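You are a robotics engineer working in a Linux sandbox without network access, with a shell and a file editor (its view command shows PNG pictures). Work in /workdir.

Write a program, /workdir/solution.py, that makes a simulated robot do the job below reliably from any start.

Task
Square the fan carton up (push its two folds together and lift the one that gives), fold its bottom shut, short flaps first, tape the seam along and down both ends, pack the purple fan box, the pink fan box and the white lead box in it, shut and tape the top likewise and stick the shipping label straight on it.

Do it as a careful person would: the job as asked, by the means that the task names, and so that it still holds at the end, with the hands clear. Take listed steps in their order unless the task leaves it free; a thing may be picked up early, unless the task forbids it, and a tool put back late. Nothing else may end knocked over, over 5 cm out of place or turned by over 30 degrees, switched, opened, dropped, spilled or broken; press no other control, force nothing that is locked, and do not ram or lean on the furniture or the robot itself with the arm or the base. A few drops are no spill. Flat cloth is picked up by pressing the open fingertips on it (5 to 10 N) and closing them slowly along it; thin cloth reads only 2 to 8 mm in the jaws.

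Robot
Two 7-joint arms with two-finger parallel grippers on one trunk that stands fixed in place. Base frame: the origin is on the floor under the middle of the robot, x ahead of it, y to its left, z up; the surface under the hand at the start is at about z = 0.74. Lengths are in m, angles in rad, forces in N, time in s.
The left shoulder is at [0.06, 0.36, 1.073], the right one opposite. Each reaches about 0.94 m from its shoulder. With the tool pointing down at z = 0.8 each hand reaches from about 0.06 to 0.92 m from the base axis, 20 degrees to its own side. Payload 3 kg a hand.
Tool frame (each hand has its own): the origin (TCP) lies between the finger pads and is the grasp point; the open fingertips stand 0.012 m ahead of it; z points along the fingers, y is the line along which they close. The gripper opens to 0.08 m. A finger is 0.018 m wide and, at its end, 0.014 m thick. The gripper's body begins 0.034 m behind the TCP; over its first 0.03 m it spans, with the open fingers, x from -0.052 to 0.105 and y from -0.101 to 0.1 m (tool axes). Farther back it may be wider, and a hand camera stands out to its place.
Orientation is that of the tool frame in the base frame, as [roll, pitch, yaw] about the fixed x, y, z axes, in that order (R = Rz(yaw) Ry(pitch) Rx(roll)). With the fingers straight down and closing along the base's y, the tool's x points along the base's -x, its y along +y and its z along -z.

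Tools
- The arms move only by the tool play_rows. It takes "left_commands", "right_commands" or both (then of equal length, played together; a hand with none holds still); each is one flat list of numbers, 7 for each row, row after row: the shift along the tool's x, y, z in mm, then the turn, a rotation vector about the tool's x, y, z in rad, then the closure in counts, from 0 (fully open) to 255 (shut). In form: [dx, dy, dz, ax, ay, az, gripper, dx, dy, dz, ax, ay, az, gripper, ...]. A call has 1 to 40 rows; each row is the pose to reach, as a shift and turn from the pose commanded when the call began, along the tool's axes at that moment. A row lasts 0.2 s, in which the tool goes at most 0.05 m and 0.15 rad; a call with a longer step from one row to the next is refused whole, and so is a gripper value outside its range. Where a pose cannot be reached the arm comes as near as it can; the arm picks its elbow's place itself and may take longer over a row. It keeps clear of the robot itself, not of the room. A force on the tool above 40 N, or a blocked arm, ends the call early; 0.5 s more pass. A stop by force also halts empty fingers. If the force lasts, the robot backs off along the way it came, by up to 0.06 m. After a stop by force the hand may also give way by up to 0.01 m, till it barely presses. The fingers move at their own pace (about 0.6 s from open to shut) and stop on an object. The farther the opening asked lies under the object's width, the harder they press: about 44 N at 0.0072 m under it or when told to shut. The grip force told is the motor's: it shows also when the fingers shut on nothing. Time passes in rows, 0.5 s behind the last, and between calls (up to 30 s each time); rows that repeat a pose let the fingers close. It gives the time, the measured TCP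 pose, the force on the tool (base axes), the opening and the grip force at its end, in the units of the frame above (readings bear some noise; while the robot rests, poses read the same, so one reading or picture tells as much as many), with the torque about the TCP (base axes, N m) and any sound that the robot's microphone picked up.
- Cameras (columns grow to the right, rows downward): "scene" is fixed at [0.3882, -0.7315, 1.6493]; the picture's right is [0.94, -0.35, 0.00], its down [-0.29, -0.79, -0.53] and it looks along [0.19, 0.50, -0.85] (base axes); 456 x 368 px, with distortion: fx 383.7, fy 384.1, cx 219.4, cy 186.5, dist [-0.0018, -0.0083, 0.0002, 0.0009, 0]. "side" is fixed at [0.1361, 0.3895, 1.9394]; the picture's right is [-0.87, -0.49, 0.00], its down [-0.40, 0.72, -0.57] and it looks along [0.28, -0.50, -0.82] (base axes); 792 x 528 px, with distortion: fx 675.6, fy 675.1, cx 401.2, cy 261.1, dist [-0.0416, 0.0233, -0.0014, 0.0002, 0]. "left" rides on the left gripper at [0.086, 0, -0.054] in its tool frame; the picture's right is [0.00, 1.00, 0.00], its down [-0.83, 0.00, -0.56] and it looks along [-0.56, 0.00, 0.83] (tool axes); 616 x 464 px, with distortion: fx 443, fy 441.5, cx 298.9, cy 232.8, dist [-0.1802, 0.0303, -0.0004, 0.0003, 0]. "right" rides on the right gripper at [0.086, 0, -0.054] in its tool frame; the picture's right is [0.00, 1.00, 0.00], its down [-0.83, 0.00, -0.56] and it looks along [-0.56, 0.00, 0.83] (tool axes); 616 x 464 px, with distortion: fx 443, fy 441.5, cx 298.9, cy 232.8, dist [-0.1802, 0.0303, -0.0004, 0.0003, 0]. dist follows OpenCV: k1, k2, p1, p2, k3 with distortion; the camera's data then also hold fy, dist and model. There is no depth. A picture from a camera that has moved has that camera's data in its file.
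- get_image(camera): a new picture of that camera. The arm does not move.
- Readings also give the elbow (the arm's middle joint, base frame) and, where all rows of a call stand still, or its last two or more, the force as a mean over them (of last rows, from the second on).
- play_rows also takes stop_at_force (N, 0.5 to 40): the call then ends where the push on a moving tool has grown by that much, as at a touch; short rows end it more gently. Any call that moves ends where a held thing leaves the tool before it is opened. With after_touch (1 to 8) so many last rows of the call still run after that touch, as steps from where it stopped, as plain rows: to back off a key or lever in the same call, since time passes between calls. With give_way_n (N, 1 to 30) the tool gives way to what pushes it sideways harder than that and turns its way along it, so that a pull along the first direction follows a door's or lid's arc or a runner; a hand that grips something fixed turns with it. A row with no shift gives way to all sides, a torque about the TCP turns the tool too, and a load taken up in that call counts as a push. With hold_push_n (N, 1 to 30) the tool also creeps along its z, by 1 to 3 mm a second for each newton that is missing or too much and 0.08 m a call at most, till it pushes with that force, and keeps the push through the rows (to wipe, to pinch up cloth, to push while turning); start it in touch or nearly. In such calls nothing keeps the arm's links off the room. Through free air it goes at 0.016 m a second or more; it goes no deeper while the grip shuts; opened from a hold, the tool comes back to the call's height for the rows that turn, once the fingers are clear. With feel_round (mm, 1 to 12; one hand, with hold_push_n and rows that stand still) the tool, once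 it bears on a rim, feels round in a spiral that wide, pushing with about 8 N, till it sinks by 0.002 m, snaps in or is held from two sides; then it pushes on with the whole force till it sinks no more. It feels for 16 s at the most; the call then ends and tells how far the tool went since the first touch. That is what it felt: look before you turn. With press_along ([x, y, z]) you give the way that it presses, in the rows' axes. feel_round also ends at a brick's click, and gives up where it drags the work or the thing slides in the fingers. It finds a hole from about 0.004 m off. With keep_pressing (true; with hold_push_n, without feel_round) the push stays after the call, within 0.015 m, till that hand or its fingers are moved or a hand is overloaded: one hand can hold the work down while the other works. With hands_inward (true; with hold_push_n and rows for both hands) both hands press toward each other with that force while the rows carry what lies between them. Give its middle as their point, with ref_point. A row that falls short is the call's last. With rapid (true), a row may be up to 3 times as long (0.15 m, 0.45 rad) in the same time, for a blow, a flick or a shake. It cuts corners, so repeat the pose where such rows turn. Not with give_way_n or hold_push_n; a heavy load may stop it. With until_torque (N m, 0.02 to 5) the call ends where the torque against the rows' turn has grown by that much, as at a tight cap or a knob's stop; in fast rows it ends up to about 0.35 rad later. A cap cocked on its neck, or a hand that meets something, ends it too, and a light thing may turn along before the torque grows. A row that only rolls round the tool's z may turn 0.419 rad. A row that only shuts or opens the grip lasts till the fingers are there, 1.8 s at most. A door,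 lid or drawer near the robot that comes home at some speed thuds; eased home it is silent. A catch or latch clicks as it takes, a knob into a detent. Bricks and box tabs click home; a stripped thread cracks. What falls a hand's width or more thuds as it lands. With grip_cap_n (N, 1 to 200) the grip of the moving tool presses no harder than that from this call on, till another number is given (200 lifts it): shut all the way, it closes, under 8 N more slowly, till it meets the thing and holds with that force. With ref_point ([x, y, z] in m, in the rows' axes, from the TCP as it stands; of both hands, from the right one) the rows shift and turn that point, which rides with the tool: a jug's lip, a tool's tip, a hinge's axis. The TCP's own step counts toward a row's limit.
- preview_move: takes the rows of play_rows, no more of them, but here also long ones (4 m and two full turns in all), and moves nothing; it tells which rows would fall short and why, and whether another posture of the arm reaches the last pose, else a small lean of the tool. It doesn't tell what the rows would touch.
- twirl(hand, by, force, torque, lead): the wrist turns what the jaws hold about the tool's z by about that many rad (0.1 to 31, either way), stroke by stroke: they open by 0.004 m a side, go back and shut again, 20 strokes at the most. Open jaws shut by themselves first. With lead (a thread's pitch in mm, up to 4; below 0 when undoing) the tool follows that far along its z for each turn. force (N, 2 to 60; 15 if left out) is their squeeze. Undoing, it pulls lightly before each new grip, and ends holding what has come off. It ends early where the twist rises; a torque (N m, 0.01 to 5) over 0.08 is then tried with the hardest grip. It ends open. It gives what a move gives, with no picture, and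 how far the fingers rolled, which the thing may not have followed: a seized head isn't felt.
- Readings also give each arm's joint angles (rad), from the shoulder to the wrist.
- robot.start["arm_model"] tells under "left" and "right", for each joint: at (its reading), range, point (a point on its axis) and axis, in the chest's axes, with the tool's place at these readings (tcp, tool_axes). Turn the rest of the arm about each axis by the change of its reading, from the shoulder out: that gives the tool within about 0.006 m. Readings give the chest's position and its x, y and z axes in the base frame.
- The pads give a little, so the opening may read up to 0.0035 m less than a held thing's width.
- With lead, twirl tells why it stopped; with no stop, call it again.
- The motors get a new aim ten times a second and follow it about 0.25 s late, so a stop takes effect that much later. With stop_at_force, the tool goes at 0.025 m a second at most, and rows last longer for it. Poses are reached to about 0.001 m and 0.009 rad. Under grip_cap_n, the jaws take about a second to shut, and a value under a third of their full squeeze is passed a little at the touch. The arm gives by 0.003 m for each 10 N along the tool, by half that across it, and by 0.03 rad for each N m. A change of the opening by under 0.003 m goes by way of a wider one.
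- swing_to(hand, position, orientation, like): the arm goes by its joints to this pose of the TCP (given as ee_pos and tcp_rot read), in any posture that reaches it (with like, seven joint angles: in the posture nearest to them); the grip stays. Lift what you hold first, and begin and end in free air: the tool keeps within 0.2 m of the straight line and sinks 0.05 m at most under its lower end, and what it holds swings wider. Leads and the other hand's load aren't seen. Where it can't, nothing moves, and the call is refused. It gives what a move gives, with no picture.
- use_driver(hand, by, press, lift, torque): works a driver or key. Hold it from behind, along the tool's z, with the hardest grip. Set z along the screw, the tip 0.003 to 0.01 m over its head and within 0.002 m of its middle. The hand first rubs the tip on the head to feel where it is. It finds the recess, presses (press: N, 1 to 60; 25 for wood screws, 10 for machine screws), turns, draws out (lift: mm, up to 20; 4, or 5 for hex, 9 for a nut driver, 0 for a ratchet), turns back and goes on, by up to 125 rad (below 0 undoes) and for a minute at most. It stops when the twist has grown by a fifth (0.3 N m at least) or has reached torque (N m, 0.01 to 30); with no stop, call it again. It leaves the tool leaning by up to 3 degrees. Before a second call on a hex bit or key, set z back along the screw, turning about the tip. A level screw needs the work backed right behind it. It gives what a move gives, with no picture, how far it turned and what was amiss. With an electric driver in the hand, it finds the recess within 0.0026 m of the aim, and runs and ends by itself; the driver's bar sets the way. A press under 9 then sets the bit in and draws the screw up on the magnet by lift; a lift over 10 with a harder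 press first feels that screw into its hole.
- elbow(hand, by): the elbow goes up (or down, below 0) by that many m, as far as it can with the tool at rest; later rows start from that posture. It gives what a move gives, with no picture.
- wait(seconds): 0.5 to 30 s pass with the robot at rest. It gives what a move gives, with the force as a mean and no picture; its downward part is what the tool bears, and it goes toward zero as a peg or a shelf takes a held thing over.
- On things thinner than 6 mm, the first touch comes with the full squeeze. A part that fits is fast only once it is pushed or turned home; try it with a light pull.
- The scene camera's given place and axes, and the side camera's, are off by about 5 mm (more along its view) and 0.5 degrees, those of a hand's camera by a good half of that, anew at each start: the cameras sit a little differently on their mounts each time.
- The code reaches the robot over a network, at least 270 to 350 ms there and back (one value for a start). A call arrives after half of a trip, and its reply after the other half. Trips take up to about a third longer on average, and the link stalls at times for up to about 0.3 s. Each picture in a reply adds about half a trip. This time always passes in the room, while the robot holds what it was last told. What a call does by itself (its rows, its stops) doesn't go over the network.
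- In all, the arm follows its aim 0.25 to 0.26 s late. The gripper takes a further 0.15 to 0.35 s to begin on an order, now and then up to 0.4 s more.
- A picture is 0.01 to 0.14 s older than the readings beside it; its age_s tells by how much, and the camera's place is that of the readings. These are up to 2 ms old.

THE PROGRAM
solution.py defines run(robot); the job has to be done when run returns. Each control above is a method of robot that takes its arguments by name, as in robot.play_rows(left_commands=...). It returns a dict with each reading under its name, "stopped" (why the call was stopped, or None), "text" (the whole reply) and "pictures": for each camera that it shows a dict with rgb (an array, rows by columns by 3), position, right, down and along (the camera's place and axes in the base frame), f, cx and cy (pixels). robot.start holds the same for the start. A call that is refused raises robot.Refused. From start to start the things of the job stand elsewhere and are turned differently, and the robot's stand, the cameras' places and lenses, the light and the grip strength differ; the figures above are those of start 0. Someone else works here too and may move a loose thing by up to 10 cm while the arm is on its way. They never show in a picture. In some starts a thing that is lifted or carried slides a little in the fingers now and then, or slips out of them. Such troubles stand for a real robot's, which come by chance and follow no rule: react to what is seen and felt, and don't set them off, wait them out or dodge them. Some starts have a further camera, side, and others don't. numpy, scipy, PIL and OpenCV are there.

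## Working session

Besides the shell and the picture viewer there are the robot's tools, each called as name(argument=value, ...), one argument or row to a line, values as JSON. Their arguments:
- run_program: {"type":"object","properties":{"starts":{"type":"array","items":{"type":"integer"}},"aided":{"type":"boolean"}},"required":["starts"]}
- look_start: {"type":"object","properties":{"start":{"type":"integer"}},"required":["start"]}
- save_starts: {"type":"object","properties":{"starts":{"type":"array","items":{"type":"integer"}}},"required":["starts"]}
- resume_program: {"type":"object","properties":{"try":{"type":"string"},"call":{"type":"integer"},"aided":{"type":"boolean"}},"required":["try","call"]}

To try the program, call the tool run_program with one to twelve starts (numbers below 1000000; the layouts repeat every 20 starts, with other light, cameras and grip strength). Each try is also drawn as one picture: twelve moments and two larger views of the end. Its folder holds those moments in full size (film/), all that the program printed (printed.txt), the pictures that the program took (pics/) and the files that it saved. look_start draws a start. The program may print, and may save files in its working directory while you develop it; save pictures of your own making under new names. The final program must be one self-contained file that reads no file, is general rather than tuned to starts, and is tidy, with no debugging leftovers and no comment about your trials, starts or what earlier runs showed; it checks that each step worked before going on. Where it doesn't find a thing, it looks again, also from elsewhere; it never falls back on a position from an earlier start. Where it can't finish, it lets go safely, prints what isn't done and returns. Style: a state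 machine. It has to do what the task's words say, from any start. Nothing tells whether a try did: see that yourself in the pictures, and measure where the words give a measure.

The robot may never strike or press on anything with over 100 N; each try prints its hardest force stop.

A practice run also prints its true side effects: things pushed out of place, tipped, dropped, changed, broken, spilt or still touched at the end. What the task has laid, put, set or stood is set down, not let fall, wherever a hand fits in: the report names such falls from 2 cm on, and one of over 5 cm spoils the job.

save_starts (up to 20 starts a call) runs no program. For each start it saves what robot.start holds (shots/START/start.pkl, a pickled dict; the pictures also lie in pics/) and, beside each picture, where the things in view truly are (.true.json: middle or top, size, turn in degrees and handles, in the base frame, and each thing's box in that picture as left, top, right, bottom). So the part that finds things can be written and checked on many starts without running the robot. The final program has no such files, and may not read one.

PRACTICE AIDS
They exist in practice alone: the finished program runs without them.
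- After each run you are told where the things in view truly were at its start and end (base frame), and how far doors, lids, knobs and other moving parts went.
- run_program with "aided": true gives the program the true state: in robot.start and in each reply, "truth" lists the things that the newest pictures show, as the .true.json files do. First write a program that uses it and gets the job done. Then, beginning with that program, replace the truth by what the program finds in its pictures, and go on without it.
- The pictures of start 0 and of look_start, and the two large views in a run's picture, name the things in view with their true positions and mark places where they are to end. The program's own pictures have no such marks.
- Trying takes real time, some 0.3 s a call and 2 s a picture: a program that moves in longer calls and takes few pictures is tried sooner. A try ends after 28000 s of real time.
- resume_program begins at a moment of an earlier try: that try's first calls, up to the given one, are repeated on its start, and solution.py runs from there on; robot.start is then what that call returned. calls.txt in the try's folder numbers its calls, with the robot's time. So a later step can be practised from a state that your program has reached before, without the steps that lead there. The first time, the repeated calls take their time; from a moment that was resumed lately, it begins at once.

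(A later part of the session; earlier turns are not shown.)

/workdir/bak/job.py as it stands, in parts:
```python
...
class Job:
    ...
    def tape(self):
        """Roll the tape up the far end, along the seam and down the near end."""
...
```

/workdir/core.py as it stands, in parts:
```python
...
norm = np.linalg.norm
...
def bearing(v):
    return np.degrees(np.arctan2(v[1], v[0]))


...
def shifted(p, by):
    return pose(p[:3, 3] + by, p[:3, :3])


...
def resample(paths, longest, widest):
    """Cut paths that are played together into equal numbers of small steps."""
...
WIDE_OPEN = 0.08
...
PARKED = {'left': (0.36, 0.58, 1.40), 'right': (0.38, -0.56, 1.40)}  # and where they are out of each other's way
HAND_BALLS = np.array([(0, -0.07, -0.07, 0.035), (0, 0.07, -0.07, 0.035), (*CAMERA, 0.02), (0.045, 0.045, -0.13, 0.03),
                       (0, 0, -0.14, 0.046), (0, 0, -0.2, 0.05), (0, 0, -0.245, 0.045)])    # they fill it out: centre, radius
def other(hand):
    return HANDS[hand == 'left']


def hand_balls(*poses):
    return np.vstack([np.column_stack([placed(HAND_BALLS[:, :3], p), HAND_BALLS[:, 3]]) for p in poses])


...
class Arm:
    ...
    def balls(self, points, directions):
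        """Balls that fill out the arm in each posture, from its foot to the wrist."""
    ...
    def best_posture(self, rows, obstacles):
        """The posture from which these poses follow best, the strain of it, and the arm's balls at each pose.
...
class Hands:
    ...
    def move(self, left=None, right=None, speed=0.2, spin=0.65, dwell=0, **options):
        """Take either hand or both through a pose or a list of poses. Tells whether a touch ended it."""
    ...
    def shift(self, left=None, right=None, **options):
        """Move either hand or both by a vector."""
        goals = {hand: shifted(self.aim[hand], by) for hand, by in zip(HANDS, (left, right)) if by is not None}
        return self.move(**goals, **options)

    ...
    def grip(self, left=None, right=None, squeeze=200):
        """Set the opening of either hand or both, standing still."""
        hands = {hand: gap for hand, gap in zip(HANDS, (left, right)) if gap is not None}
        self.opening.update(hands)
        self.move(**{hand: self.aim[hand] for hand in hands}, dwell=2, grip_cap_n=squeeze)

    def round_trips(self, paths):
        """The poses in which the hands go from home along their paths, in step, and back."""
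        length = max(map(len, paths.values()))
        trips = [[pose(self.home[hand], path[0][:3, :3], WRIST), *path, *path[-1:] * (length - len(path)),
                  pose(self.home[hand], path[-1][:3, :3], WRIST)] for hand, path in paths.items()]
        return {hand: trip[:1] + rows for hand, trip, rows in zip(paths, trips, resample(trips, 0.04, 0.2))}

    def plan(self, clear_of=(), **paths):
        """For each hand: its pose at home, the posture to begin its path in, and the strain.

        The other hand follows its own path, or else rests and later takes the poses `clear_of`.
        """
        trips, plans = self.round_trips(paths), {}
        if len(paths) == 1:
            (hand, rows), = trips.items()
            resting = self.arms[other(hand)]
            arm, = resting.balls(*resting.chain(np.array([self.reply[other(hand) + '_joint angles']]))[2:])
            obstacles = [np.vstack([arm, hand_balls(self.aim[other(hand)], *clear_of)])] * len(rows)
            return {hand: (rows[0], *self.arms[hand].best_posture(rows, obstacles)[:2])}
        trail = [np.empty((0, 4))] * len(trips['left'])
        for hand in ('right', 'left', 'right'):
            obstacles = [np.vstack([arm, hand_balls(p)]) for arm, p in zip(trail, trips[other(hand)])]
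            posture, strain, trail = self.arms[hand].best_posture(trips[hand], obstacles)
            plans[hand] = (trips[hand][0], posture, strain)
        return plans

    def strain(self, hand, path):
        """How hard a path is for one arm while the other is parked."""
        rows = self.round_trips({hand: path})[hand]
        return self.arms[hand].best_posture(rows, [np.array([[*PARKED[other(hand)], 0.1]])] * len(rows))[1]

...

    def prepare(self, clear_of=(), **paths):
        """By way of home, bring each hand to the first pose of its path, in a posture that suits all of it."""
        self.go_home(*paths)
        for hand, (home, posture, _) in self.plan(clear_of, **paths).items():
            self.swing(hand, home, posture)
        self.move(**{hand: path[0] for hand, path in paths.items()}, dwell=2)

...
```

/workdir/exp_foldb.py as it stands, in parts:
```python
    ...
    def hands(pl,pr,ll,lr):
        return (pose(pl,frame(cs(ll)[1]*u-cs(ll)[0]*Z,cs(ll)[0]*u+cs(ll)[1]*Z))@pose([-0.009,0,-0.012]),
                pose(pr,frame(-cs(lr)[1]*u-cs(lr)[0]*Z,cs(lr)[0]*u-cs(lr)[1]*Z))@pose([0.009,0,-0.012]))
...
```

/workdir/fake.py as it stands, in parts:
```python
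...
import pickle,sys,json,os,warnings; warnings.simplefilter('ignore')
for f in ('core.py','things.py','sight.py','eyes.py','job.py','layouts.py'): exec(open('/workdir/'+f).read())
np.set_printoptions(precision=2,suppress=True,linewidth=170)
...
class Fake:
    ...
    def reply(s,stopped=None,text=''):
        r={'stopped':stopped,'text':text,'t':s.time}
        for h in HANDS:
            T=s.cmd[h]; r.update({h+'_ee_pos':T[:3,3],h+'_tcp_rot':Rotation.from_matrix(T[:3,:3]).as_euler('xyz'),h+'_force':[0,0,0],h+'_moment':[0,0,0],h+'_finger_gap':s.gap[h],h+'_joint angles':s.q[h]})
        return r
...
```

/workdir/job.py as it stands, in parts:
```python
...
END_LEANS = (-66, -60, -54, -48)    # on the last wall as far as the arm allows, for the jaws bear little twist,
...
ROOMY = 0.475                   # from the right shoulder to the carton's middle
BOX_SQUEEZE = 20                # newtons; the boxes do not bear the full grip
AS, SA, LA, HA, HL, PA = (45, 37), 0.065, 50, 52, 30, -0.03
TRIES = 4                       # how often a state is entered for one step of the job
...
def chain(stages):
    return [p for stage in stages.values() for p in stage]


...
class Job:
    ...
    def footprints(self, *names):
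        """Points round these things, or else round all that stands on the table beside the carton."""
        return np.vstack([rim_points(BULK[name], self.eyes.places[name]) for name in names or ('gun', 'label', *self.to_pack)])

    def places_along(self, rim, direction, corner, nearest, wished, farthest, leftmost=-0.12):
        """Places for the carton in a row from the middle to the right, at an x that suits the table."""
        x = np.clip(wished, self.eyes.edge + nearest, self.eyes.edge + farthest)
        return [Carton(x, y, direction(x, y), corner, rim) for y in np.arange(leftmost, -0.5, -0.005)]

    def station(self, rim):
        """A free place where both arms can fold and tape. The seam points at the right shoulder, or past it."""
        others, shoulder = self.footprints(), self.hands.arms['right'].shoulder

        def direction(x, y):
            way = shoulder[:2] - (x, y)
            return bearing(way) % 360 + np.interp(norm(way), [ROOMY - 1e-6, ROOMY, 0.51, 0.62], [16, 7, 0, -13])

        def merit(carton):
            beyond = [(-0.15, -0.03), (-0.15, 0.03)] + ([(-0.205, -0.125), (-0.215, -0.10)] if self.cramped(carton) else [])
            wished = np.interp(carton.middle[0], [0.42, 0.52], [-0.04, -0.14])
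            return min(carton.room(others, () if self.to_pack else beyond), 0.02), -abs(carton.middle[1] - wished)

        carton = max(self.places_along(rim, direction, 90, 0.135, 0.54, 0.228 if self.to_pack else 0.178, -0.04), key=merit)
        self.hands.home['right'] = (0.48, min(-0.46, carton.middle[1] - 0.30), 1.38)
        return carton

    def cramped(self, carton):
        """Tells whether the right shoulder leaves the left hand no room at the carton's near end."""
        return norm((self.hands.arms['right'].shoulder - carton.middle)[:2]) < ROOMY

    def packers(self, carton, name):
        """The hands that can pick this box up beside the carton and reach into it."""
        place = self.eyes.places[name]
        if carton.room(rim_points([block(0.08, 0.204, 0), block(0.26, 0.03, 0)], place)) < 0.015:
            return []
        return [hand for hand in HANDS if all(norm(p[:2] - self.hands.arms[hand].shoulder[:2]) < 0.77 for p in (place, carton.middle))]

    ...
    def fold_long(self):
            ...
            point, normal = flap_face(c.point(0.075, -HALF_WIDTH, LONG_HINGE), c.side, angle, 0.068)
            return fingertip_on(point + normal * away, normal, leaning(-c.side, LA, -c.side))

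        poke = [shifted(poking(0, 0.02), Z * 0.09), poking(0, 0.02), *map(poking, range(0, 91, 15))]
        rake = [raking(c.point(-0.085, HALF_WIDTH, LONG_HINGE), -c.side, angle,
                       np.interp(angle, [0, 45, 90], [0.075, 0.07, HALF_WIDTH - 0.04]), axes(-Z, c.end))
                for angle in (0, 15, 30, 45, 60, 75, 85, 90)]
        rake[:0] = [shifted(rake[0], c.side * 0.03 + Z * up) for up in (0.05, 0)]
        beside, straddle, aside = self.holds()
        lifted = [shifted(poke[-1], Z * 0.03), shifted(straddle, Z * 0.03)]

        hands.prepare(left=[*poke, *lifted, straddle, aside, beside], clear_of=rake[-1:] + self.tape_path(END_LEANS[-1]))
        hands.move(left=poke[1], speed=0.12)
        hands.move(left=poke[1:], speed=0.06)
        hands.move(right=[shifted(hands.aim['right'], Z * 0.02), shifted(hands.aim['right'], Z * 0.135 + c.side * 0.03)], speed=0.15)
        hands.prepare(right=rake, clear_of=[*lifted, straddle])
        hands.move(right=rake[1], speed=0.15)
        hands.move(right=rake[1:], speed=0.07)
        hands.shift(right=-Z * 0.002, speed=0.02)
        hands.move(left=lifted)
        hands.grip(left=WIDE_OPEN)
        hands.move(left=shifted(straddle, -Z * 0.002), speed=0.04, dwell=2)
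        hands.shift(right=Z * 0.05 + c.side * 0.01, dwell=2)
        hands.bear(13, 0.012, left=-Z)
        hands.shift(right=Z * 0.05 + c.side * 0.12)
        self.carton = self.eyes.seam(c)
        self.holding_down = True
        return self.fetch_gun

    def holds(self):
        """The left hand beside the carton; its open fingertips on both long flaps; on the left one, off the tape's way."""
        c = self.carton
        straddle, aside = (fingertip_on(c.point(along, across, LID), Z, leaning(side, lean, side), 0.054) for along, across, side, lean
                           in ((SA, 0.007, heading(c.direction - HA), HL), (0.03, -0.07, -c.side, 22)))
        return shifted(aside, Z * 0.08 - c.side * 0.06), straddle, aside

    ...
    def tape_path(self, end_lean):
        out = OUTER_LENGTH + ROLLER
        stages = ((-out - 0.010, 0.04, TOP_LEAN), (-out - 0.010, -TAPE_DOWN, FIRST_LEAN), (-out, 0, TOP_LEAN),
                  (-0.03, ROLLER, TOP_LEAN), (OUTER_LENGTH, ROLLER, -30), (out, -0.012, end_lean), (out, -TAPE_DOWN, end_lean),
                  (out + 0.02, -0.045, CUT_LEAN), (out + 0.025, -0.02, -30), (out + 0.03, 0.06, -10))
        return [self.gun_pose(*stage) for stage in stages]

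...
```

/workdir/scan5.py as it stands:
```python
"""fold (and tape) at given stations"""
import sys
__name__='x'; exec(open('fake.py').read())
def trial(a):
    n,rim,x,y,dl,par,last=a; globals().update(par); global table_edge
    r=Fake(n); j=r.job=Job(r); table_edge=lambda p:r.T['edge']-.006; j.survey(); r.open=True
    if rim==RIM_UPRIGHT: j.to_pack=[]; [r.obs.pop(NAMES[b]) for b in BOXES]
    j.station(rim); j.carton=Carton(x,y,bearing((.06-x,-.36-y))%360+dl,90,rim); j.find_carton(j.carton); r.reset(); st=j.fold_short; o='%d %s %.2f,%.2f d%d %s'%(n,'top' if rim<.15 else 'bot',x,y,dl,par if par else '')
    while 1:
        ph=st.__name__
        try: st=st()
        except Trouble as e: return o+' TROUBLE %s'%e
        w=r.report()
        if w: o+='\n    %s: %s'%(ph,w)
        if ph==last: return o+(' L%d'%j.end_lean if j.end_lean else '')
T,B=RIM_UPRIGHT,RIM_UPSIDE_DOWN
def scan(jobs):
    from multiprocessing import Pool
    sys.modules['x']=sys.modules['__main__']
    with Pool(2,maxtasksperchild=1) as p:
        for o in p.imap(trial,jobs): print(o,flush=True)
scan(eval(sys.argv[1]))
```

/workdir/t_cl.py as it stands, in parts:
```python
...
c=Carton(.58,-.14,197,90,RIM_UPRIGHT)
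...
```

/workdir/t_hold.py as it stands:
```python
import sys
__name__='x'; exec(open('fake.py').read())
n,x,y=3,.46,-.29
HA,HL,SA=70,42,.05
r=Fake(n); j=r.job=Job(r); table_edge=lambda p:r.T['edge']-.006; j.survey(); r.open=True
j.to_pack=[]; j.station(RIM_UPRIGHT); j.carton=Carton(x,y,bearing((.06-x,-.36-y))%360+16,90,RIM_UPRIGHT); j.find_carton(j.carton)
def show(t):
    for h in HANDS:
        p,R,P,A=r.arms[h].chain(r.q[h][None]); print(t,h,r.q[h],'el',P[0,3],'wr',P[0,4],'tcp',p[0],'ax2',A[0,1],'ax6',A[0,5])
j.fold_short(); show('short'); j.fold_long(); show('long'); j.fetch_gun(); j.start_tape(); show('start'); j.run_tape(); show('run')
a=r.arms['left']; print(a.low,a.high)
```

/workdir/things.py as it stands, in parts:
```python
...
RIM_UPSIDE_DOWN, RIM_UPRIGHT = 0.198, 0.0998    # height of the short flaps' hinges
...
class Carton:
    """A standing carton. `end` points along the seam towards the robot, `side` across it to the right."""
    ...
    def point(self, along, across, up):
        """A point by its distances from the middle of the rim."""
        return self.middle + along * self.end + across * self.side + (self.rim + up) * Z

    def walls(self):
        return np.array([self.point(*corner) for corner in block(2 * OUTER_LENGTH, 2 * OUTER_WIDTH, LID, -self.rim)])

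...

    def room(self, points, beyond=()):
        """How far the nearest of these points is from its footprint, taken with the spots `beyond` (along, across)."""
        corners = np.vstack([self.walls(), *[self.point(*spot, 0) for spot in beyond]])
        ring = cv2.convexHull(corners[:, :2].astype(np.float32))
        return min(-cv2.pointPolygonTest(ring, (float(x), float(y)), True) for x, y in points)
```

```bash
cd /workdir && export OMP_NUM_THREADS=1 OPENBLAS_NUM_THREADS=1 && python3 - <<'E'
s=open('job.py').read()
old=s[s.index("        beside, straddle, aside = self.holds()\n        lifted"):s.index("        hands.shift(right=Z * 0.05 + c.side * 0.01, dwell=2)")]
new='''        beside, straddle, aside = self.holds()

        hands.prepare(left=poke, clear_of=rake[-1:])
        hands.move(left=poke[1], speed=0.12)
        hands.move(left=poke[1:], speed=0.06)
        hands.move(right=[shifted(hands.aim['right'], Z * 0.02), shifted(hands.aim['right'], Z * 0.135 + c.side * 0.03)], speed=0.15)
        hands.prepare(right=rake, clear_of=[straddle])
        hands.move(right=rake[1], speed=0.15)
        hands.move(right=rake[1:], speed=0.07)
        hands.shift(right=-Z * 0.002, speed=0.02)
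        hands.shift(left=Z * 0.08 - c.side * 0.06)
        hands.opening['left'] = WIDE_OPEN
        hands.prepare(left=[shifted(straddle, Z * 0.03 - c.side * 0.05), straddle, aside, beside], clear_of=self.tape_path(END_LEANS[-1]))
        hands.move(left=[shifted(straddle, Z * 0.012), shifted(straddle, -Z * 0.002)], speed=0.05, dwell=2)
'''
s=s.replace(old,new)
open('job.py','w').write(s)
E
time timeout 570 python3 scan5.py "[(n,T,x,y,16,dict(HA=ha,HL=hl,SA=sa),'end_tape') for n,x,y in((14,.38,-.24),(3,.46,-.29)) for ha,hl,sa in((52,30,.065),(70,30,.065),(62,32,.06),(70,34,.055),(52,30,.05))]" 2>&1 | cut -c1-200
```

```text
14 top 0.38,-0.24 d16 {'HA': 52, 'HL': 30, 'SA': 0.065}
    fold_short: AA 0.017 l:h/knob@fol335
    fold_long: AA -0.024 l:h/f0@fol364; HH -0.035 r15/body@fol364
    fetch_gun: AA 0.007 l:f7/sh@clo138
    start_tape: rC 0.005 leaflet:link15@sta471; AA -0.004 l:f7/sh~@sta465
    run_tape: AA -0.017 l:f0/sh@run502 L-66
14 top 0.38,-0.24 d16 {'HA': 70, 'HL': 30, 'SA': 0.065}
    fold_short: AA 0.017 l:h/knob@fol335
    fold_long: AA -0.068 l:l7/f14@fol364; HH -0.041 r14/back@fol364
    fetch_gun: AA -0.012 l:f7/sh~@clo138
    start_tape: rC 0.005 leaflet:link15@sta471; AA -0.007 l:f7/sh@sta471
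    run_tape: AA -0.018 l:f0/sh@run502; HH 0.008 r121/body@run502 L-66
14 top 0.38,-0.24 d16 {'HA': 62, 'HL': 32, 'SA': 0.06}
    fold_short: AA 0.017 l:h/knob@fol335
    fold_long: AA -0.024 l:l7/f0@fol364; HH -0.026 r15/body@fol364
    fetch_gun: AA -0.001 l:f7/sh~@clo138
    start_tape: rC 0.005 leaflet:link15@sta471; AA 0.005 l:f7/sh@sta471
    run_tape: AA -0.009 l:f0/sh@run502 L-66
14 top 0.38,-0.24 d16 {'HA': 70, 'HL': 34, 'SA': 0.055}
    fold_short: AA 0.017 l:h/knob@fol335
    fold_long: AA -0.058 l:l7/f14@fol364; HH -0.041 r14/back@fol364
    fetch_gun: AA -0.003 l:f7/sh~@clo138
    start_tape: rC 0.005 leaflet:link15@sta471; AA 0.002 l:f7/sh@sta471
    run_tape: AA -0.006 r:sh/f0@run502; HH 0.009 r121/body@run502 L-66
14 top 0.38,-0.24 d16 {'HA': 52, 'HL': 30, 'SA': 0.05}
    fold_short: AA 0.017 l:h/knob@fol335
    fold_long: AA -0.032 l:h/f0@fol364; HH -0.042 r15/body@fol364
    start_tape: rC 0.005 leaflet:link15@sta471; AA 0.019 l:l7/sh~@sta465
    run_tape: lJ 0.053 j3@run502; AA 0.016 l:f0/sh@run502
    end_tape: rC 0.003 handle@end511 L-66
3 top 0.46,-0.29 d16 {'HA': 52, 'HL': 30, 'SA': 0.065}
    fold_short: lC 0.006 label:h53@fol336; AA 0.017 l:h/knob@fol335
    fold_long: AA -0.009 l:l7/f19@fol364; HH 0.004 r15/back@fol364 L-66
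3 top 0.46,-0.29 d16 {'HA': 70, 'HL': 30, 'SA': 0.065}
    fold_short: lC 0.006 label:h53@fol336; AA 0.017 l:h/knob@fol335
    fold_long: AA -0.005 l:l7/f14@fol364; HH 0.003 l39/cam@fol365
    run_tape: HH 0.008 r121/body@run502 L-66
3 top 0.46,-0.29 d16 {'HA': 62, 'HL': 32, 'SA': 0.06}
    fold_short: lC 0.006 label:h53@fol336; AA 0.017 l:h/knob@fol335
    fold_long: AA -0.002 l:l7/f14@fol364; HH 0.004 r15/back@fol364 L-66
3 top 0.46,-0.29 d16 {'HA': 70, 'HL': 34, 'SA': 0.055}
    fold_short: lC 0.006 label:h53@fol336; AA 0.017 l:h/knob@fol335
    fold_long: AA 0.004 l:l7/f14@fol364; HH 0.002 r15/back@fol364
    run_tape: HH 0.009 r121/body@run502 L-66
3 top 0.46,-0.29 d16 {'HA': 52, 'HL': 30, 'SA': 0.05}
    fold_short: lC 0.006 label:h53@fol336; AA 0.017 l:h/knob@fol335
    fold_long: AA -0.015 l:l7/f19@fol364; HH -0.001 r15/back@fol364 L-66
real	0m38.432s
user	1m13.428s
sys	0m0.303s
```

```bash
cd /workdir && export OMP_NUM_THREADS=1 OPENBLAS_NUM_THREADS=1 && python3 - <<'E'
s=open('job.py').read()
s=s.replace("hands.prepare(left=[shifted(straddle, Z * 0.03 - c.side * 0.05), straddle, aside, beside], clear_of=self.tape_path(END_LEANS[-1]))\n        hands.move(left=[shifted(straddle, Z * 0.012), shifted(straddle, -Z * 0.002)], speed=0.05, dwell=2)",
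"hands.prepare(left=[shifted(straddle, Z * 0.05 - c.side * 0.15), straddle, aside, beside], clear_of=self.tape_path(END_LEANS[-1]))\n        hands.move(left=shifted(straddle, Z * 0.02), speed=0.12)\n        hands.move(left=shifted(straddle, -Z * 0.002), speed=0.04, dwell=2)")
open('job.py','w').write(s)
E
time timeout 570 python3 scan5.py "[(n,T,x,y,16,dict(HA=ha,HL=hl,SA=sa),'end_tape') for n,x,y in((14,.38,-.24),(3,.46,-.29)) for ha,hl,sa in((52,30,.065),(62,32,.06),(62,32,.05),(52,30,.05))]" 2>&1 | cut -c1-200; sed -i 's/^n,x,y=.*/n,x,y=14,.38,-.24/; s/^HA,HL,SA=.*/HA,HL,SA=62,32,.05/' t_hold.py; P=1 V=1 Q=right python3 t_hold.py | grep -A32 "fold_long 359" | cut -c1-180
```

```text
14 top 0.38,-0.24 d16 {'HA': 52, 'HL': 30, 'SA': 0.065}
    fold_short: AA 0.017 l:h/knob@fol335
    fold_long: AA -0.015 l:h/f0@fol364; HH -0.017 r15/back@fol364
    fetch_gun: AA 0.002 l:f7/sh@clo138
    start_tape: rC 0.005 leaflet:link15@sta472; AA -0.008 l:f7/sh~@sta466
    run_tape: AA -0.022 l:f0/sh@run503 L-66
14 top 0.38,-0.24 d16 {'HA': 62, 'HL': 32, 'SA': 0.06}
    fold_short: AA 0.017 l:h/knob@fol335
    fold_long: AA -0.015 l:h/f0@fol364; HH -0.017 r15/back@fol364
    fetch_gun: AA -0.006 l:f7/sh~@clo138
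    start_tape: rC 0.005 leaflet:link15@sta472; AA 0.000 l:f7/sh@sta472
    run_tape: AA -0.015 l:f0/sh@run503 L-66
14 top 0.38,-0.24 d16 {'HA': 62, 'HL': 32, 'SA': 0.05}
    fold_short: AA 0.017 l:h/knob@fol335
    fold_long: AA -0.037 l:f0/f23@fol364; HH -0.041 r14/back@fol364
    fetch_gun: AA -0.004 l:f7/sh~@clo138
    start_tape: rC 0.005 leaflet:link15@sta472; AA 0.001 l:f7/sh@sta472
    run_tape: AA -0.011 l:f0/sh@run503 L-66
14 top 0.38,-0.24 d16 {'HA': 52, 'HL': 30, 'SA': 0.05}
    fold_short: AA 0.017 l:h/knob@fol335
    fold_long: AA -0.009 l:h/f0@fol364; HH -0.011 r15/back@fol364
    fetch_gun: AA -0.005 l:f7/sh~@clo138
    start_tape: rC 0.005 leaflet:link15@sta472; AA 0.000 l:f7/sh@sta472
    run_tape: AA -0.015 l:f0/sh@run503 L-66
3 top 0.46,-0.29 d16 {'HA': 52, 'HL': 30, 'SA': 0.065}
    fold_short: lC 0.006 label:h53@fol336; AA 0.017 l:h/knob@fol335
    fold_long: AA 0.019 l:h/f7@fol364 L-66
3 top 0.46,-0.29 d16 {'HA': 62, 'HL': 32, 'SA': 0.06}
    fold_short: lC 0.006 label:h53@fol336; AA 0.017 l:h/knob@fol335
    fold_long: AA 0.015 l:h/knob@fol365; HH 0.008 r86/body@fol365 L-66
3 top 0.46,-0.29 d16 {'HA': 62, 'HL': 32, 'SA': 0.05}
    fold_short: lC 0.006 label:h53@fol336; AA 0.017 l:h/knob@fol335
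    fold_long: AA 0.010 l:h/knob@fol365; HH 0.004 r86/body@fol365 L-66
3 top 0.46,-0.29 d16 {'HA': 52, 'HL': 30, 'SA': 0.05}
    fold_short: lC 0.006 label:h53@fol336; AA 0.017 l:h/knob@fol335
    fold_long: AA 0.019 l:h/f7@fol364; HH 0.003 l77/cam@fol366 L-66
real	0m26.052s
user	0m50.262s
sys	0m0.209s
```

```bash
cd /workdir && export OMP_NUM_THREADS=1 OPENBLAS_NUM_THREADS=1 && python3 - <<'E'
s=open('things.py').read()
old=s[s.index("    def room(self, points"):]
new='''    def room(self, points, spots=None):
        """How far the nearest of these points is from its footprint, or from the area between spots (along, across)."""
        corners = self.walls() if spots is None else np.array([self.point(*spot, 0) for spot in spots])
        ring = cv2.convexHull(corners[:, :2].astype(np.float32))
        return min(-cv2.pointPolygonTest(ring, (float(x), float(y)), True) for x, y in points)
'''
open('things.py','w').write(s.replace(old,new))
s=open('job.py').read()
old=s[s.index("    def places_along("):s.index("    def packers(")]
new='''    def places_along(self, rim, direction, corner, nearest, wished, farthest, leftmost=-0.12):
        """Places for the carton in a row from the middle to the right, at an x that suits the table."""
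        x = np.clip(wished, self.eyes.edge + nearest, self.eyes.edge + farthest)
        return [Carton(x, y, direction(x, y), corner, rim) for y in np.arange(leftmost, -0.5, -0.005)]

    def station(self, rim):
        """A free place where both arms can fold and tape. The seam points at the right shoulder, or past it."""
        others, shoulder = self.footprints(), self.hands.arms['right'].shoulder

        def direction(x, y):
            way = shoulder[:2] - (x, y)
            return bearing(way) % 360 + np.interp(norm(way), [ROOMY - 1e-6, ROOMY, 0.51, 0.62], [16, 7, 0, -13])

        def merit(carton):
            x, y, _ = carton.middle
            distance = min(norm(shoulder[:2] - (x, y)), ROOMY)
            areas = [None] if rim > RIM_UPRIGHT else [None, ROLLER_ROOM, POKING_ROOM][:2 + (distance < ROOMY)]
            room = min(carton.room(others, spots) for spots in areas)
            return min(room, 0.02), distance, x, -abs(y - np.interp(x, [0.42, 0.52], [-0.04, -0.14]))

        reaches = np.arange(0.228 if self.to_pack else 0.178, 0.13, -0.014)
        carton = max((option for reach in reaches for option in self.places_along(rim, direction, 90, 0.135, 0.54, reach, -0.04)), key=merit)
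        self.hands.home['right'] = (0.48, min(-0.46, carton.middle[1] - 0.30), 1.38)
        return carton

'''
s=s.replace(old,new)
s=s.replace("BOX_SQUEEZE = 20 ","ROLLER_ROOM = [(-0.12, 0), (-0.15, -0.03), (-0.15, 0.03)]       # what the gun needs beside the far wall,\nPOKING_ROOM = [(-0.12, -0.08), (-0.195, -0.075), (-0.205, -0.10), (-0.195, -0.12)]     # and the left hand if it pokes there\nBOX_SQUEEZE = 20 ")
s=s.replace("= (45, 37), 0.065, 50, 52, 30, -0.03","= (45, 37), 0.06, 50, 55, 30, -0.03")
open('job.py','w').write(s)
E
grep -n cramped job.py; time TOP=1 END=end_tape timeout 570 python3 fake.py 1 3 5 14 19 4 13 15 8 12 2>&1 | cut -c1-200
```

```text
 1 squ:0.37,-0.04,242 L-66 t=269
     fold_short: lJ 0.032 j4@fol328; AA 0.017 l:h/knob@fol336
     fold_long: AA -0.042 l:h/l7@fol365; HH -0.048 r15/body@fol365
     start_tape: rC 0.002 leaflet:link15@sta473
 3 squ:0.46,-0.49,178 L-66 t=277
     square: lE -0.547 [ 0.55 -0.39  0.97]@car291; lJ 0.000 j4@car282; lC -0.043 table:link13@car283
     fold_short: lE -0.670 [ 0.6  -0.46  0.88]@fol337; lJ 0.000 j1@fol328; lC -0.036 leaflet:link15@fol337
     fold_long: lE -0.547 [ 0.59 -0.38  1.01]@fol355; lJ 0.000 j1@fol355; lC -0.046 table:link13@fol367; AA -0.021 l:f14/el@fol363
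     start_tape: AA 0.016 l:f7/sh~@sta467
     run_tape: lE -0.067 [ 0.4  -0.47  0.89]@run504; lJ 0.000 j4@run504; lC -0.025 table:h52@run504; AA 0.024 l:f7/sh@rol494
 5 squ:0.40,-0.13,229 L-66 t=266
     fold_short: AA 0.017 l:h/knob@fol336
     fold_long: lJ 0.078 j7@fol365; AA -0.078 l:l7/f19@fol365; HH -0.046 r15/fing@fol365
14 squ:0.34,-0.09,239 L-66 t=270
     fold_short: AA 0.017 l:h/knob@fol336
     fold_long: AA -0.056 l:l7/f7@fol365; HH -0.055 r16/body@fol365
19 squ:0.35,-0.08,239 L-66 t=269
     fold_short: AA 0.017 l:h/knob@fol336
     fold_long: AA -0.054 l:l7/f14@fol365; HH -0.051 r16/body@fol365
 4 squ:0.39,-0.04,239 L-66 t=268
     fold_short: AA 0.017 l:h/knob@fol336
     fold_long: AA -0.034 l:h/f0@fol365; HH -0.059 r15/body@fol365
13 squ:0.44,-0.13,226 L-66 t=266
     fold_short: AA 0.017 l:h/knob@fol336
     fold_long: AA -0.025 l:h/f0@fol365; HH -0.028 r15/back@fol365
15 squ:0.48,-0.13,214 L-54 t=264
     fold_long: AA -0.005 l:h/f0@fol365; HH -0.005 r15/back@fol365
 8 squ:0.43,-0.05,225 L-54 t=265
     fold_long: AA -0.027 l:h/f0@fol365; HH -0.043 r15/body@fol365
12 squ:0.45,-0.11,228 L-66 t=265
     fold_short: AA 0.017 l:h/knob@fol336
     fold_long: AA -0.027 l:h/f0@fol365; HH -0.029 r15/back@fol365
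real	0m58.164s
user	1m47.834s
sys	0m0.171s
```

```bash
cd /workdir && ls runs/047_start41* runs/047_start41*/film | head -40
```

```text
runs/047_start41:
calls.txt
film
film.png
finds.pkl
log.pkl
pics
printed.txt
solution.py
states.txt

runs/047_start41/film:
00_0s.png
01_20s.png
02_39s.png
03_59s.png
04_77s.png
05_96s.png
06_111s.png
07_137s.png
08_164s.png
09_195s.png
10_233s.png
11_266s.png
```

View /workdir/runs/047_start41/film/11_266s.png

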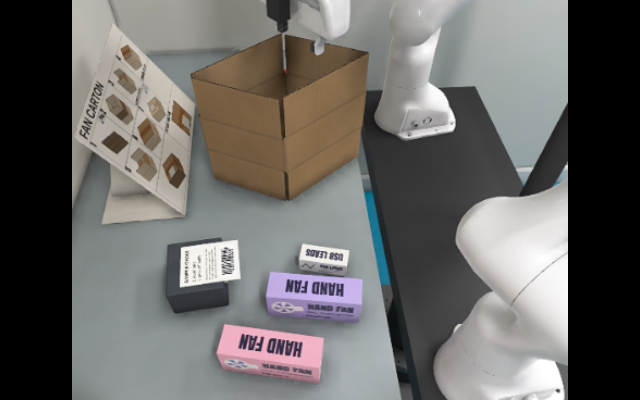

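```bash
cd /workdir && export OMP_NUM_THREADS=1 OPENBLAS_NUM_THREADS=1 && python3 - <<'E'
s=open('core.py').read()
old=s[s.index("    def plan(self"):s.index("        trail = [np.empty((0, 4))] * len(trips['left'])")]
new='''    def plan(self, clear_of=(), later=(), **paths):
        """For each hand: its pose at home, the posture to begin its path in, and the strain.

        A single hand keeps clear of the resting arm, and of that hand's poses `clear_of`.
        Its path goes on through the poses `later`, by which time that arm has left.
        """
        trips, plans = self.round_trips({hand: [*path, *later] for hand, path in paths.items()}), {}
        if len(paths) == 1:
            (hand, rows), = trips.items()
            resting = self.arms[other(hand)]
            arm, = resting.balls(*resting.chain(np.array([self.reply[other(hand) + '_joint angles']]))[2:])
            early = len(resample([[rows[0], *paths[hand]]], *PLAN_STEP)[0]) if later else len(rows)
            obstacles = [np.vstack([arm if k <= early else arm[:FIXED_BALLS], hand_balls(self.aim[other(hand)], *clear_of)])
                         for k in range(len(rows))]
            return {hand: (rows[0], *self.arms[hand].best_posture(rows, obstacles)[:2])}
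'''
s=s.replace(old,new)
s=s.replace("resample(trips, 0.04, 0.2)","resample(trips, *PLAN_STEP)")
s=s.replace("def prepare(self, clear_of=(), **paths):","def prepare(self, clear_of=(), later=(), **paths):").replace("self.plan(clear_of, **paths)","self.plan(clear_of, later, **paths)")
s=s.replace("HAND_BALLS = np","PLAN_STEP = (0.04, 0.2)         # metres and radians between the poses of a plan\nFIXED_BALLS = 5                 # how many of an arm's balls lie in its foot and shoulder\nHAND_BALLS = np")
open('core.py','w').write(s)
s=open('job.py').read()
old=s[s.index("        beside, straddle, aside = self.holds()\n\n"):s.index("        hands.shift(right=Z * 0.05 + c.side * 0.01, dwell=2)")]
new='''        beside, straddle, aside = self.holds()
        lifted = [shifted(poke[-1], Z * 0.03), shifted(straddle, Z * 0.03)]

        hands.prepare(left=poke, later=[*lifted, straddle, aside, beside], clear_of=rake[-1:] + self.tape_path(END_LEANS[-1]))
        hands.move(left=poke[1], speed=0.12)
        hands.move(left=poke[1:], speed=0.06)
        hands.move(right=[shifted(hands.aim['right'], Z * 0.02), shifted(hands.aim['right'], Z * 0.135 + c.side * 0.03)], speed=0.15)
        hands.prepare(right=rake, clear_of=[*lifted, straddle])
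        hands.move(right=rake[1], speed=0.15)
        hands.move(right=rake[1:], speed=0.07)
        hands.shift(right=-Z * 0.002, speed=0.02)
        hands.move(left=lifted)
        hands.grip(left=WIDE_OPEN)
        hands.move(left=shifted(straddle, -Z * 0.002), speed=0.04, dwell=2)
'''
s=s.replace(old,new)
old=s[s.index("    def cramped("):s.index("    def packers(")] if "def cramped(" in s else None
if old: s=s.replace(old,'')
s=s.replace("np.arange(leftmost, -0.5, -0.005)","np.arange(leftmost, -0.42, -0.005)")
open('job.py','w').write(s)
E
time TOP=1 END=end_tape timeout 570 python3 fake.py 1 3 5 14 19 4 13 15 8 12 2>&1 | cut -c1-200
```

```text
 1 squ:0.37,-0.04,242 L-66 t=257
     fold_short: lJ 0.032 j4@fol328; AA 0.017 l:h/knob@fol336
     fold_long: AA 0.016 l:h/knob@fol365
     start_tape: rC 0.002 leaflet:link15@sta472
 3 squ:0.46,-0.29,205 L-66 t=258
     fold_short: lC 0.006 label:h53@fol337; AA 0.017 l:h/knob@fol336
     fold_long: AA -0.018 l:f7/sh~@loo25
     fetch_gun: AA -0.018 l:f7/sh~@clo139
     start_tape: AA -0.018 l:f7/sh~@sta466
     run_tape: AA -0.013 l:f7/sh@run503
 5 squ:0.40,-0.13,229 L-66 t=255
     fold_short: AA 0.017 l:h/knob@fol336
     fold_long: AA -0.039 l:f0/el@fol356
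     run_tape: AA 0.023 l:f7/sh@run503
14 squ:0.34,-0.09,239 L-66 t=258
     fold_short: AA 0.017 l:h/knob@fol336
     fold_long: AA 0.016 l:h/knob@fol365
     start_tape: rJ 0.030 j6@sta466
19 squ:0.35,-0.08,239 L-66 t=257
     fold_short: AA 0.017 l:h/knob@fol336
     fold_long: AA 0.016 l:h/knob@fol365
     start_tape: rJ 0.010 j6@sta466
 4 squ:0.39,-0.04,239 L-66 t=256
     fold_short: AA 0.017 l:h/knob@fol336
     fold_long: AA 0.016 l:h/knob@fol365
13 squ:0.44,-0.13,226 L-66 t=254
     fold_short: AA 0.017 l:h/knob@fol336
     fold_long: AA 0.016 l:h/knob@fol365
15 squ:0.48,-0.13,214 L-54 t=254
     fold_long: AA 0.016 l:h/knob@fol365
 8 squ:0.43,-0.05,225 L-54 t=255
     fold_long: AA 0.016 l:h/knob@fol365
12 squ:0.45,-0.11,228 L-66 t=254
     fold_short: AA 0.017 l:h/knob@fol336
     fold_long: AA 0.016 l:h/knob@fol365
real	0m45.112s
user	1m28.094s
sys	0m0.169s
```

```bash
cd /workdir && export OMP_NUM_THREADS=1 OPENBLAS_NUM_THREADS=1 && sed -i 's/^n,x,y=.*/n,x,y=eval(sys.argv[1])/; /^HA,HL,SA=/d' t_hold.py; for a in "3,.46,-.29" "5,.40,-.13"; do P=1 python3 t_hold.py $a | grep -v "survey\|lambda\|find_car" | cut -c1-180; done; sed -n 356p job.py
```

```text
      plan fold_short 328 {'right': (array([-1.59, -0.46,  0.9 ,  2.06,  0.13,  1.47,  0.34]), np.float64(0.18)), 'left': (array([ 0.14, -0.47, -0.  ,  2.34,  1.08,  1.6 , -0.35]),
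short left [ 0.4   0.58  0.23  1.64  1.15  1.14 -0.53] el [0.27 0.25 1.29] wr [0.56 0.03 1.13] tcp [ 0.55 -0.15  1.  ] ax2 [0.39 0.92 0.  ] ax6 [-0.28  0.57 -0.77]
short right [-1.99 -0.47  1.97  2.46  1.04  1.16  0.3 ] el [ 0.2  -0.24  1.34] wr [ 0.45 -0.36  1.07] tcp [ 0.46 -0.31  0.85] ax2 [ 0.91 -0.41  0.  ] ax6 [0.75 0.64 0.16]
      plan fold_long 356 {'left': (array([-0.46, -0.53,  0.6 ,  2.36,  1.25,  1.04, -1.57]), np.float64(1.81))}
      plan fold_long 360 {'right': (array([-1.57, -0.46,  0.9 ,  2.08,  0.36,  1.37, -1.25]), np.float64(1.31))}
      plan fold_long 370 {'right': (array([ 0.57, -0.46, -0.9 ,  2.08, -0.34,  1.38, -1.69]), np.float64(2.15))}
long left [-1.16 -1.25  2.06  1.55  1.11  0.59  0.15] el [0.   0.04 1.14] wr [ 0.25 -0.22  0.99] tcp [ 0.4  -0.32  0.86] ax2 [-0.92  0.4   0.  ] ax6 [0.59 0.8  0.08]
long right [ 0.55 -0.64 -0.56  2.22 -0.31  1.48 -1.37] el [-0.03 -0.47  1.37] wr [ 0.36 -0.45  1.41] tcp [ 0.45 -0.44  1.21] ax2 [-0.52  0.85  0.  ] ax6 [-0.11  0.99  0.02]
      plan close_in 139 {'right': (array([-1.57, -0.46,  0.9 ,  2.08,  0.36,  1.37, -0.71]), np.float64(4.15))}
      plan start_tape 466 {'right': (array([-0.33, -0.13, -0.3 ,  1.87,  1.22,  2.62,  0.95]), np.float64(6.27))}
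start left [-1.16 -1.25  2.06  1.55  1.11  0.59  0.15] el [0.   0.04 1.14] wr [ 0.25 -0.22  0.99] tcp [ 0.4  -0.32  0.86] ax2 [-0.92  0.4   0.  ] ax6 [0.59 0.8  0.08]
start right [-0.09  0.54 -0.08  1.84  1.13  2.01  0.45] el [ 0.29 -0.39  1.3 ] wr [ 0.61 -0.45  1.08] tcp [ 0.57 -0.24  1.01] ax2 [0.09 1.   0.  ] ax6 [0.71 0.35 0.61]
run left [-1.26 -0.87  2.25  1.85  1.26  0.58 -0.86] el [0.04 0.08 1.24] wr [ 0.28 -0.15  1.03] tcp [ 0.4  -0.24  0.86] ax2 [-0.95  0.31  0.  ] ax6 [ 0.28  0.92 -0.28]
run right [-0.29  0.02 -0.28  2.53  0.63  2.07 -0.16] el [ 0.14 -0.41  1.39] wr [ 0.37 -0.56  1.12] tcp [ 0.31 -0.36  1.03] ax2 [0.29 0.96 0.  ] ax6 [0.85 0.41 0.32]
[-2.86 -1.73 -2.86  0.5  -2.86 -0.58 -3.65] [2.86 1.73 2.86 3.04 2.86 3.12 2.08]
      plan fold_short 328 {'right': (array([-1.45, -0.78,  0.9 ,  2.19,  0.34,  1.5 , -0.04]), np.float64(0.28)), 'left': (array([ 0.61, -0.49, -0.3 ,  2.38,  1.09,  1.  , -0.12]),
short left [ 0.8  -0.11 -0.31  2.57  1.58  0.92 -0.81] el [0.11 0.35 1.4 ] wr [0.37 0.2  1.15] tcp [0.43 0.04 1.  ] ax2 [0.72 0.69 0.  ] ax6 [-0.71  0.34 -0.62]
short right [-1.39 -0.9   1.75  2.42  1.3   1.53  0.17] el [ 0.09 -0.09  1.26] wr [ 0.43 -0.18  1.07] tcp [ 0.41 -0.15  0.85] ax2 [0.98 0.18 0.  ] ax6 [0.52 0.85 0.09]
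      plan fold_long 356 {'left': (array([-0.82, -0.64,  0.9 ,  2.34,  1.41,  0.87, -1.35]), np.float64(7.3))}
      plan fold_long 360 {'right': (array([-0.23, -0.41, -0.  ,  2.23, -0.  ,  1.32, -1.11]), np.float64(2.07))}
      plan fold_long 370 {'right': (array([ 0.97, -0.77, -0.9 ,  2.19, -0.56,  1.5 , -1.2 ]), np.float64(0.04))}
long left [-0.76 -1.33  1.86  2.04  1.24  0.72  0.44] el [-0.11  0.09  1.13] wr [ 0.19 -0.13  1.  ] tcp [ 0.36 -0.18  0.86] ax2 [-0.69  0.72  0.  ] ax6 [0.45 0.87 0.21]
long right [ 1.   -0.84 -0.51  2.35 -0.36  1.56 -0.84] el [-0.01 -0.54  1.34] wr [ 0.32 -0.33  1.41] tcp [ 0.39 -0.28  1.21] ax2 [-0.84  0.54  0.  ] ax6 [-0.6   0.8   0.01]
      plan close_in 139 {'right': (array([ 0.97, -0.77, -0.9 ,  2.19, -0.58,  1.51,  0.12]), np.float64(0.53))}
      plan start_tape 466 {'right': (array([-0.06, -0.24, -0.3 ,  1.96,  1.09,  2.75,  0.87]), np.float64(2.2))}
start left [-0.76 -1.33  1.86  2.04  1.24  0.72  0.44] el [-0.11  0.09  1.13] wr [ 0.19 -0.13  1.  ] tcp [ 0.36 -0.18  0.86] ax2 [-0.69  0.72  0.  ] ax6 [0.45 0.87 0.21]
start right [0.25 0.54 0.01 1.83 1.1  1.97 0.47] el [ 0.29 -0.3   1.3 ] wr [ 0.6  -0.21  1.08] tcp [ 0.48 -0.04  1.01] ax2 [-0.25  0.97  0.  ] ax6 [0.5  0.6  0.63]
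run left [-0.69 -0.96  1.9   2.34  1.54  0.59 -0.57] el [-0.1   0.13  1.23] wr [ 0.18 -0.05  1.02] tcp [ 0.32 -0.11  0.86] ax2 [-0.63  0.77  0.  ] ax6 [ 0.15  0.97 -0.2 ]
run right [ 0.03  0.03 -0.18  2.52  0.64  2.07 -0.15] el [ 0.15 -0.37  1.39] wr [ 0.43 -0.42  1.11] tcp [ 0.29 -0.26  1.03] ax2 [-0.03  1.    0.  ] ax6 [0.61 0.72 0.33]
[-2.86 -1.73 -2.86  0.5  -2.86 -0.58 -3.65] [2.86 1.73 2.86 3.04 2.86 3.12 2.08]
        hands.prepare(left=poke, later=[*lifted, straddle, aside, beside], clear_of=rake[-1:] + self.tape_path(END_LEANS[-1]))
```

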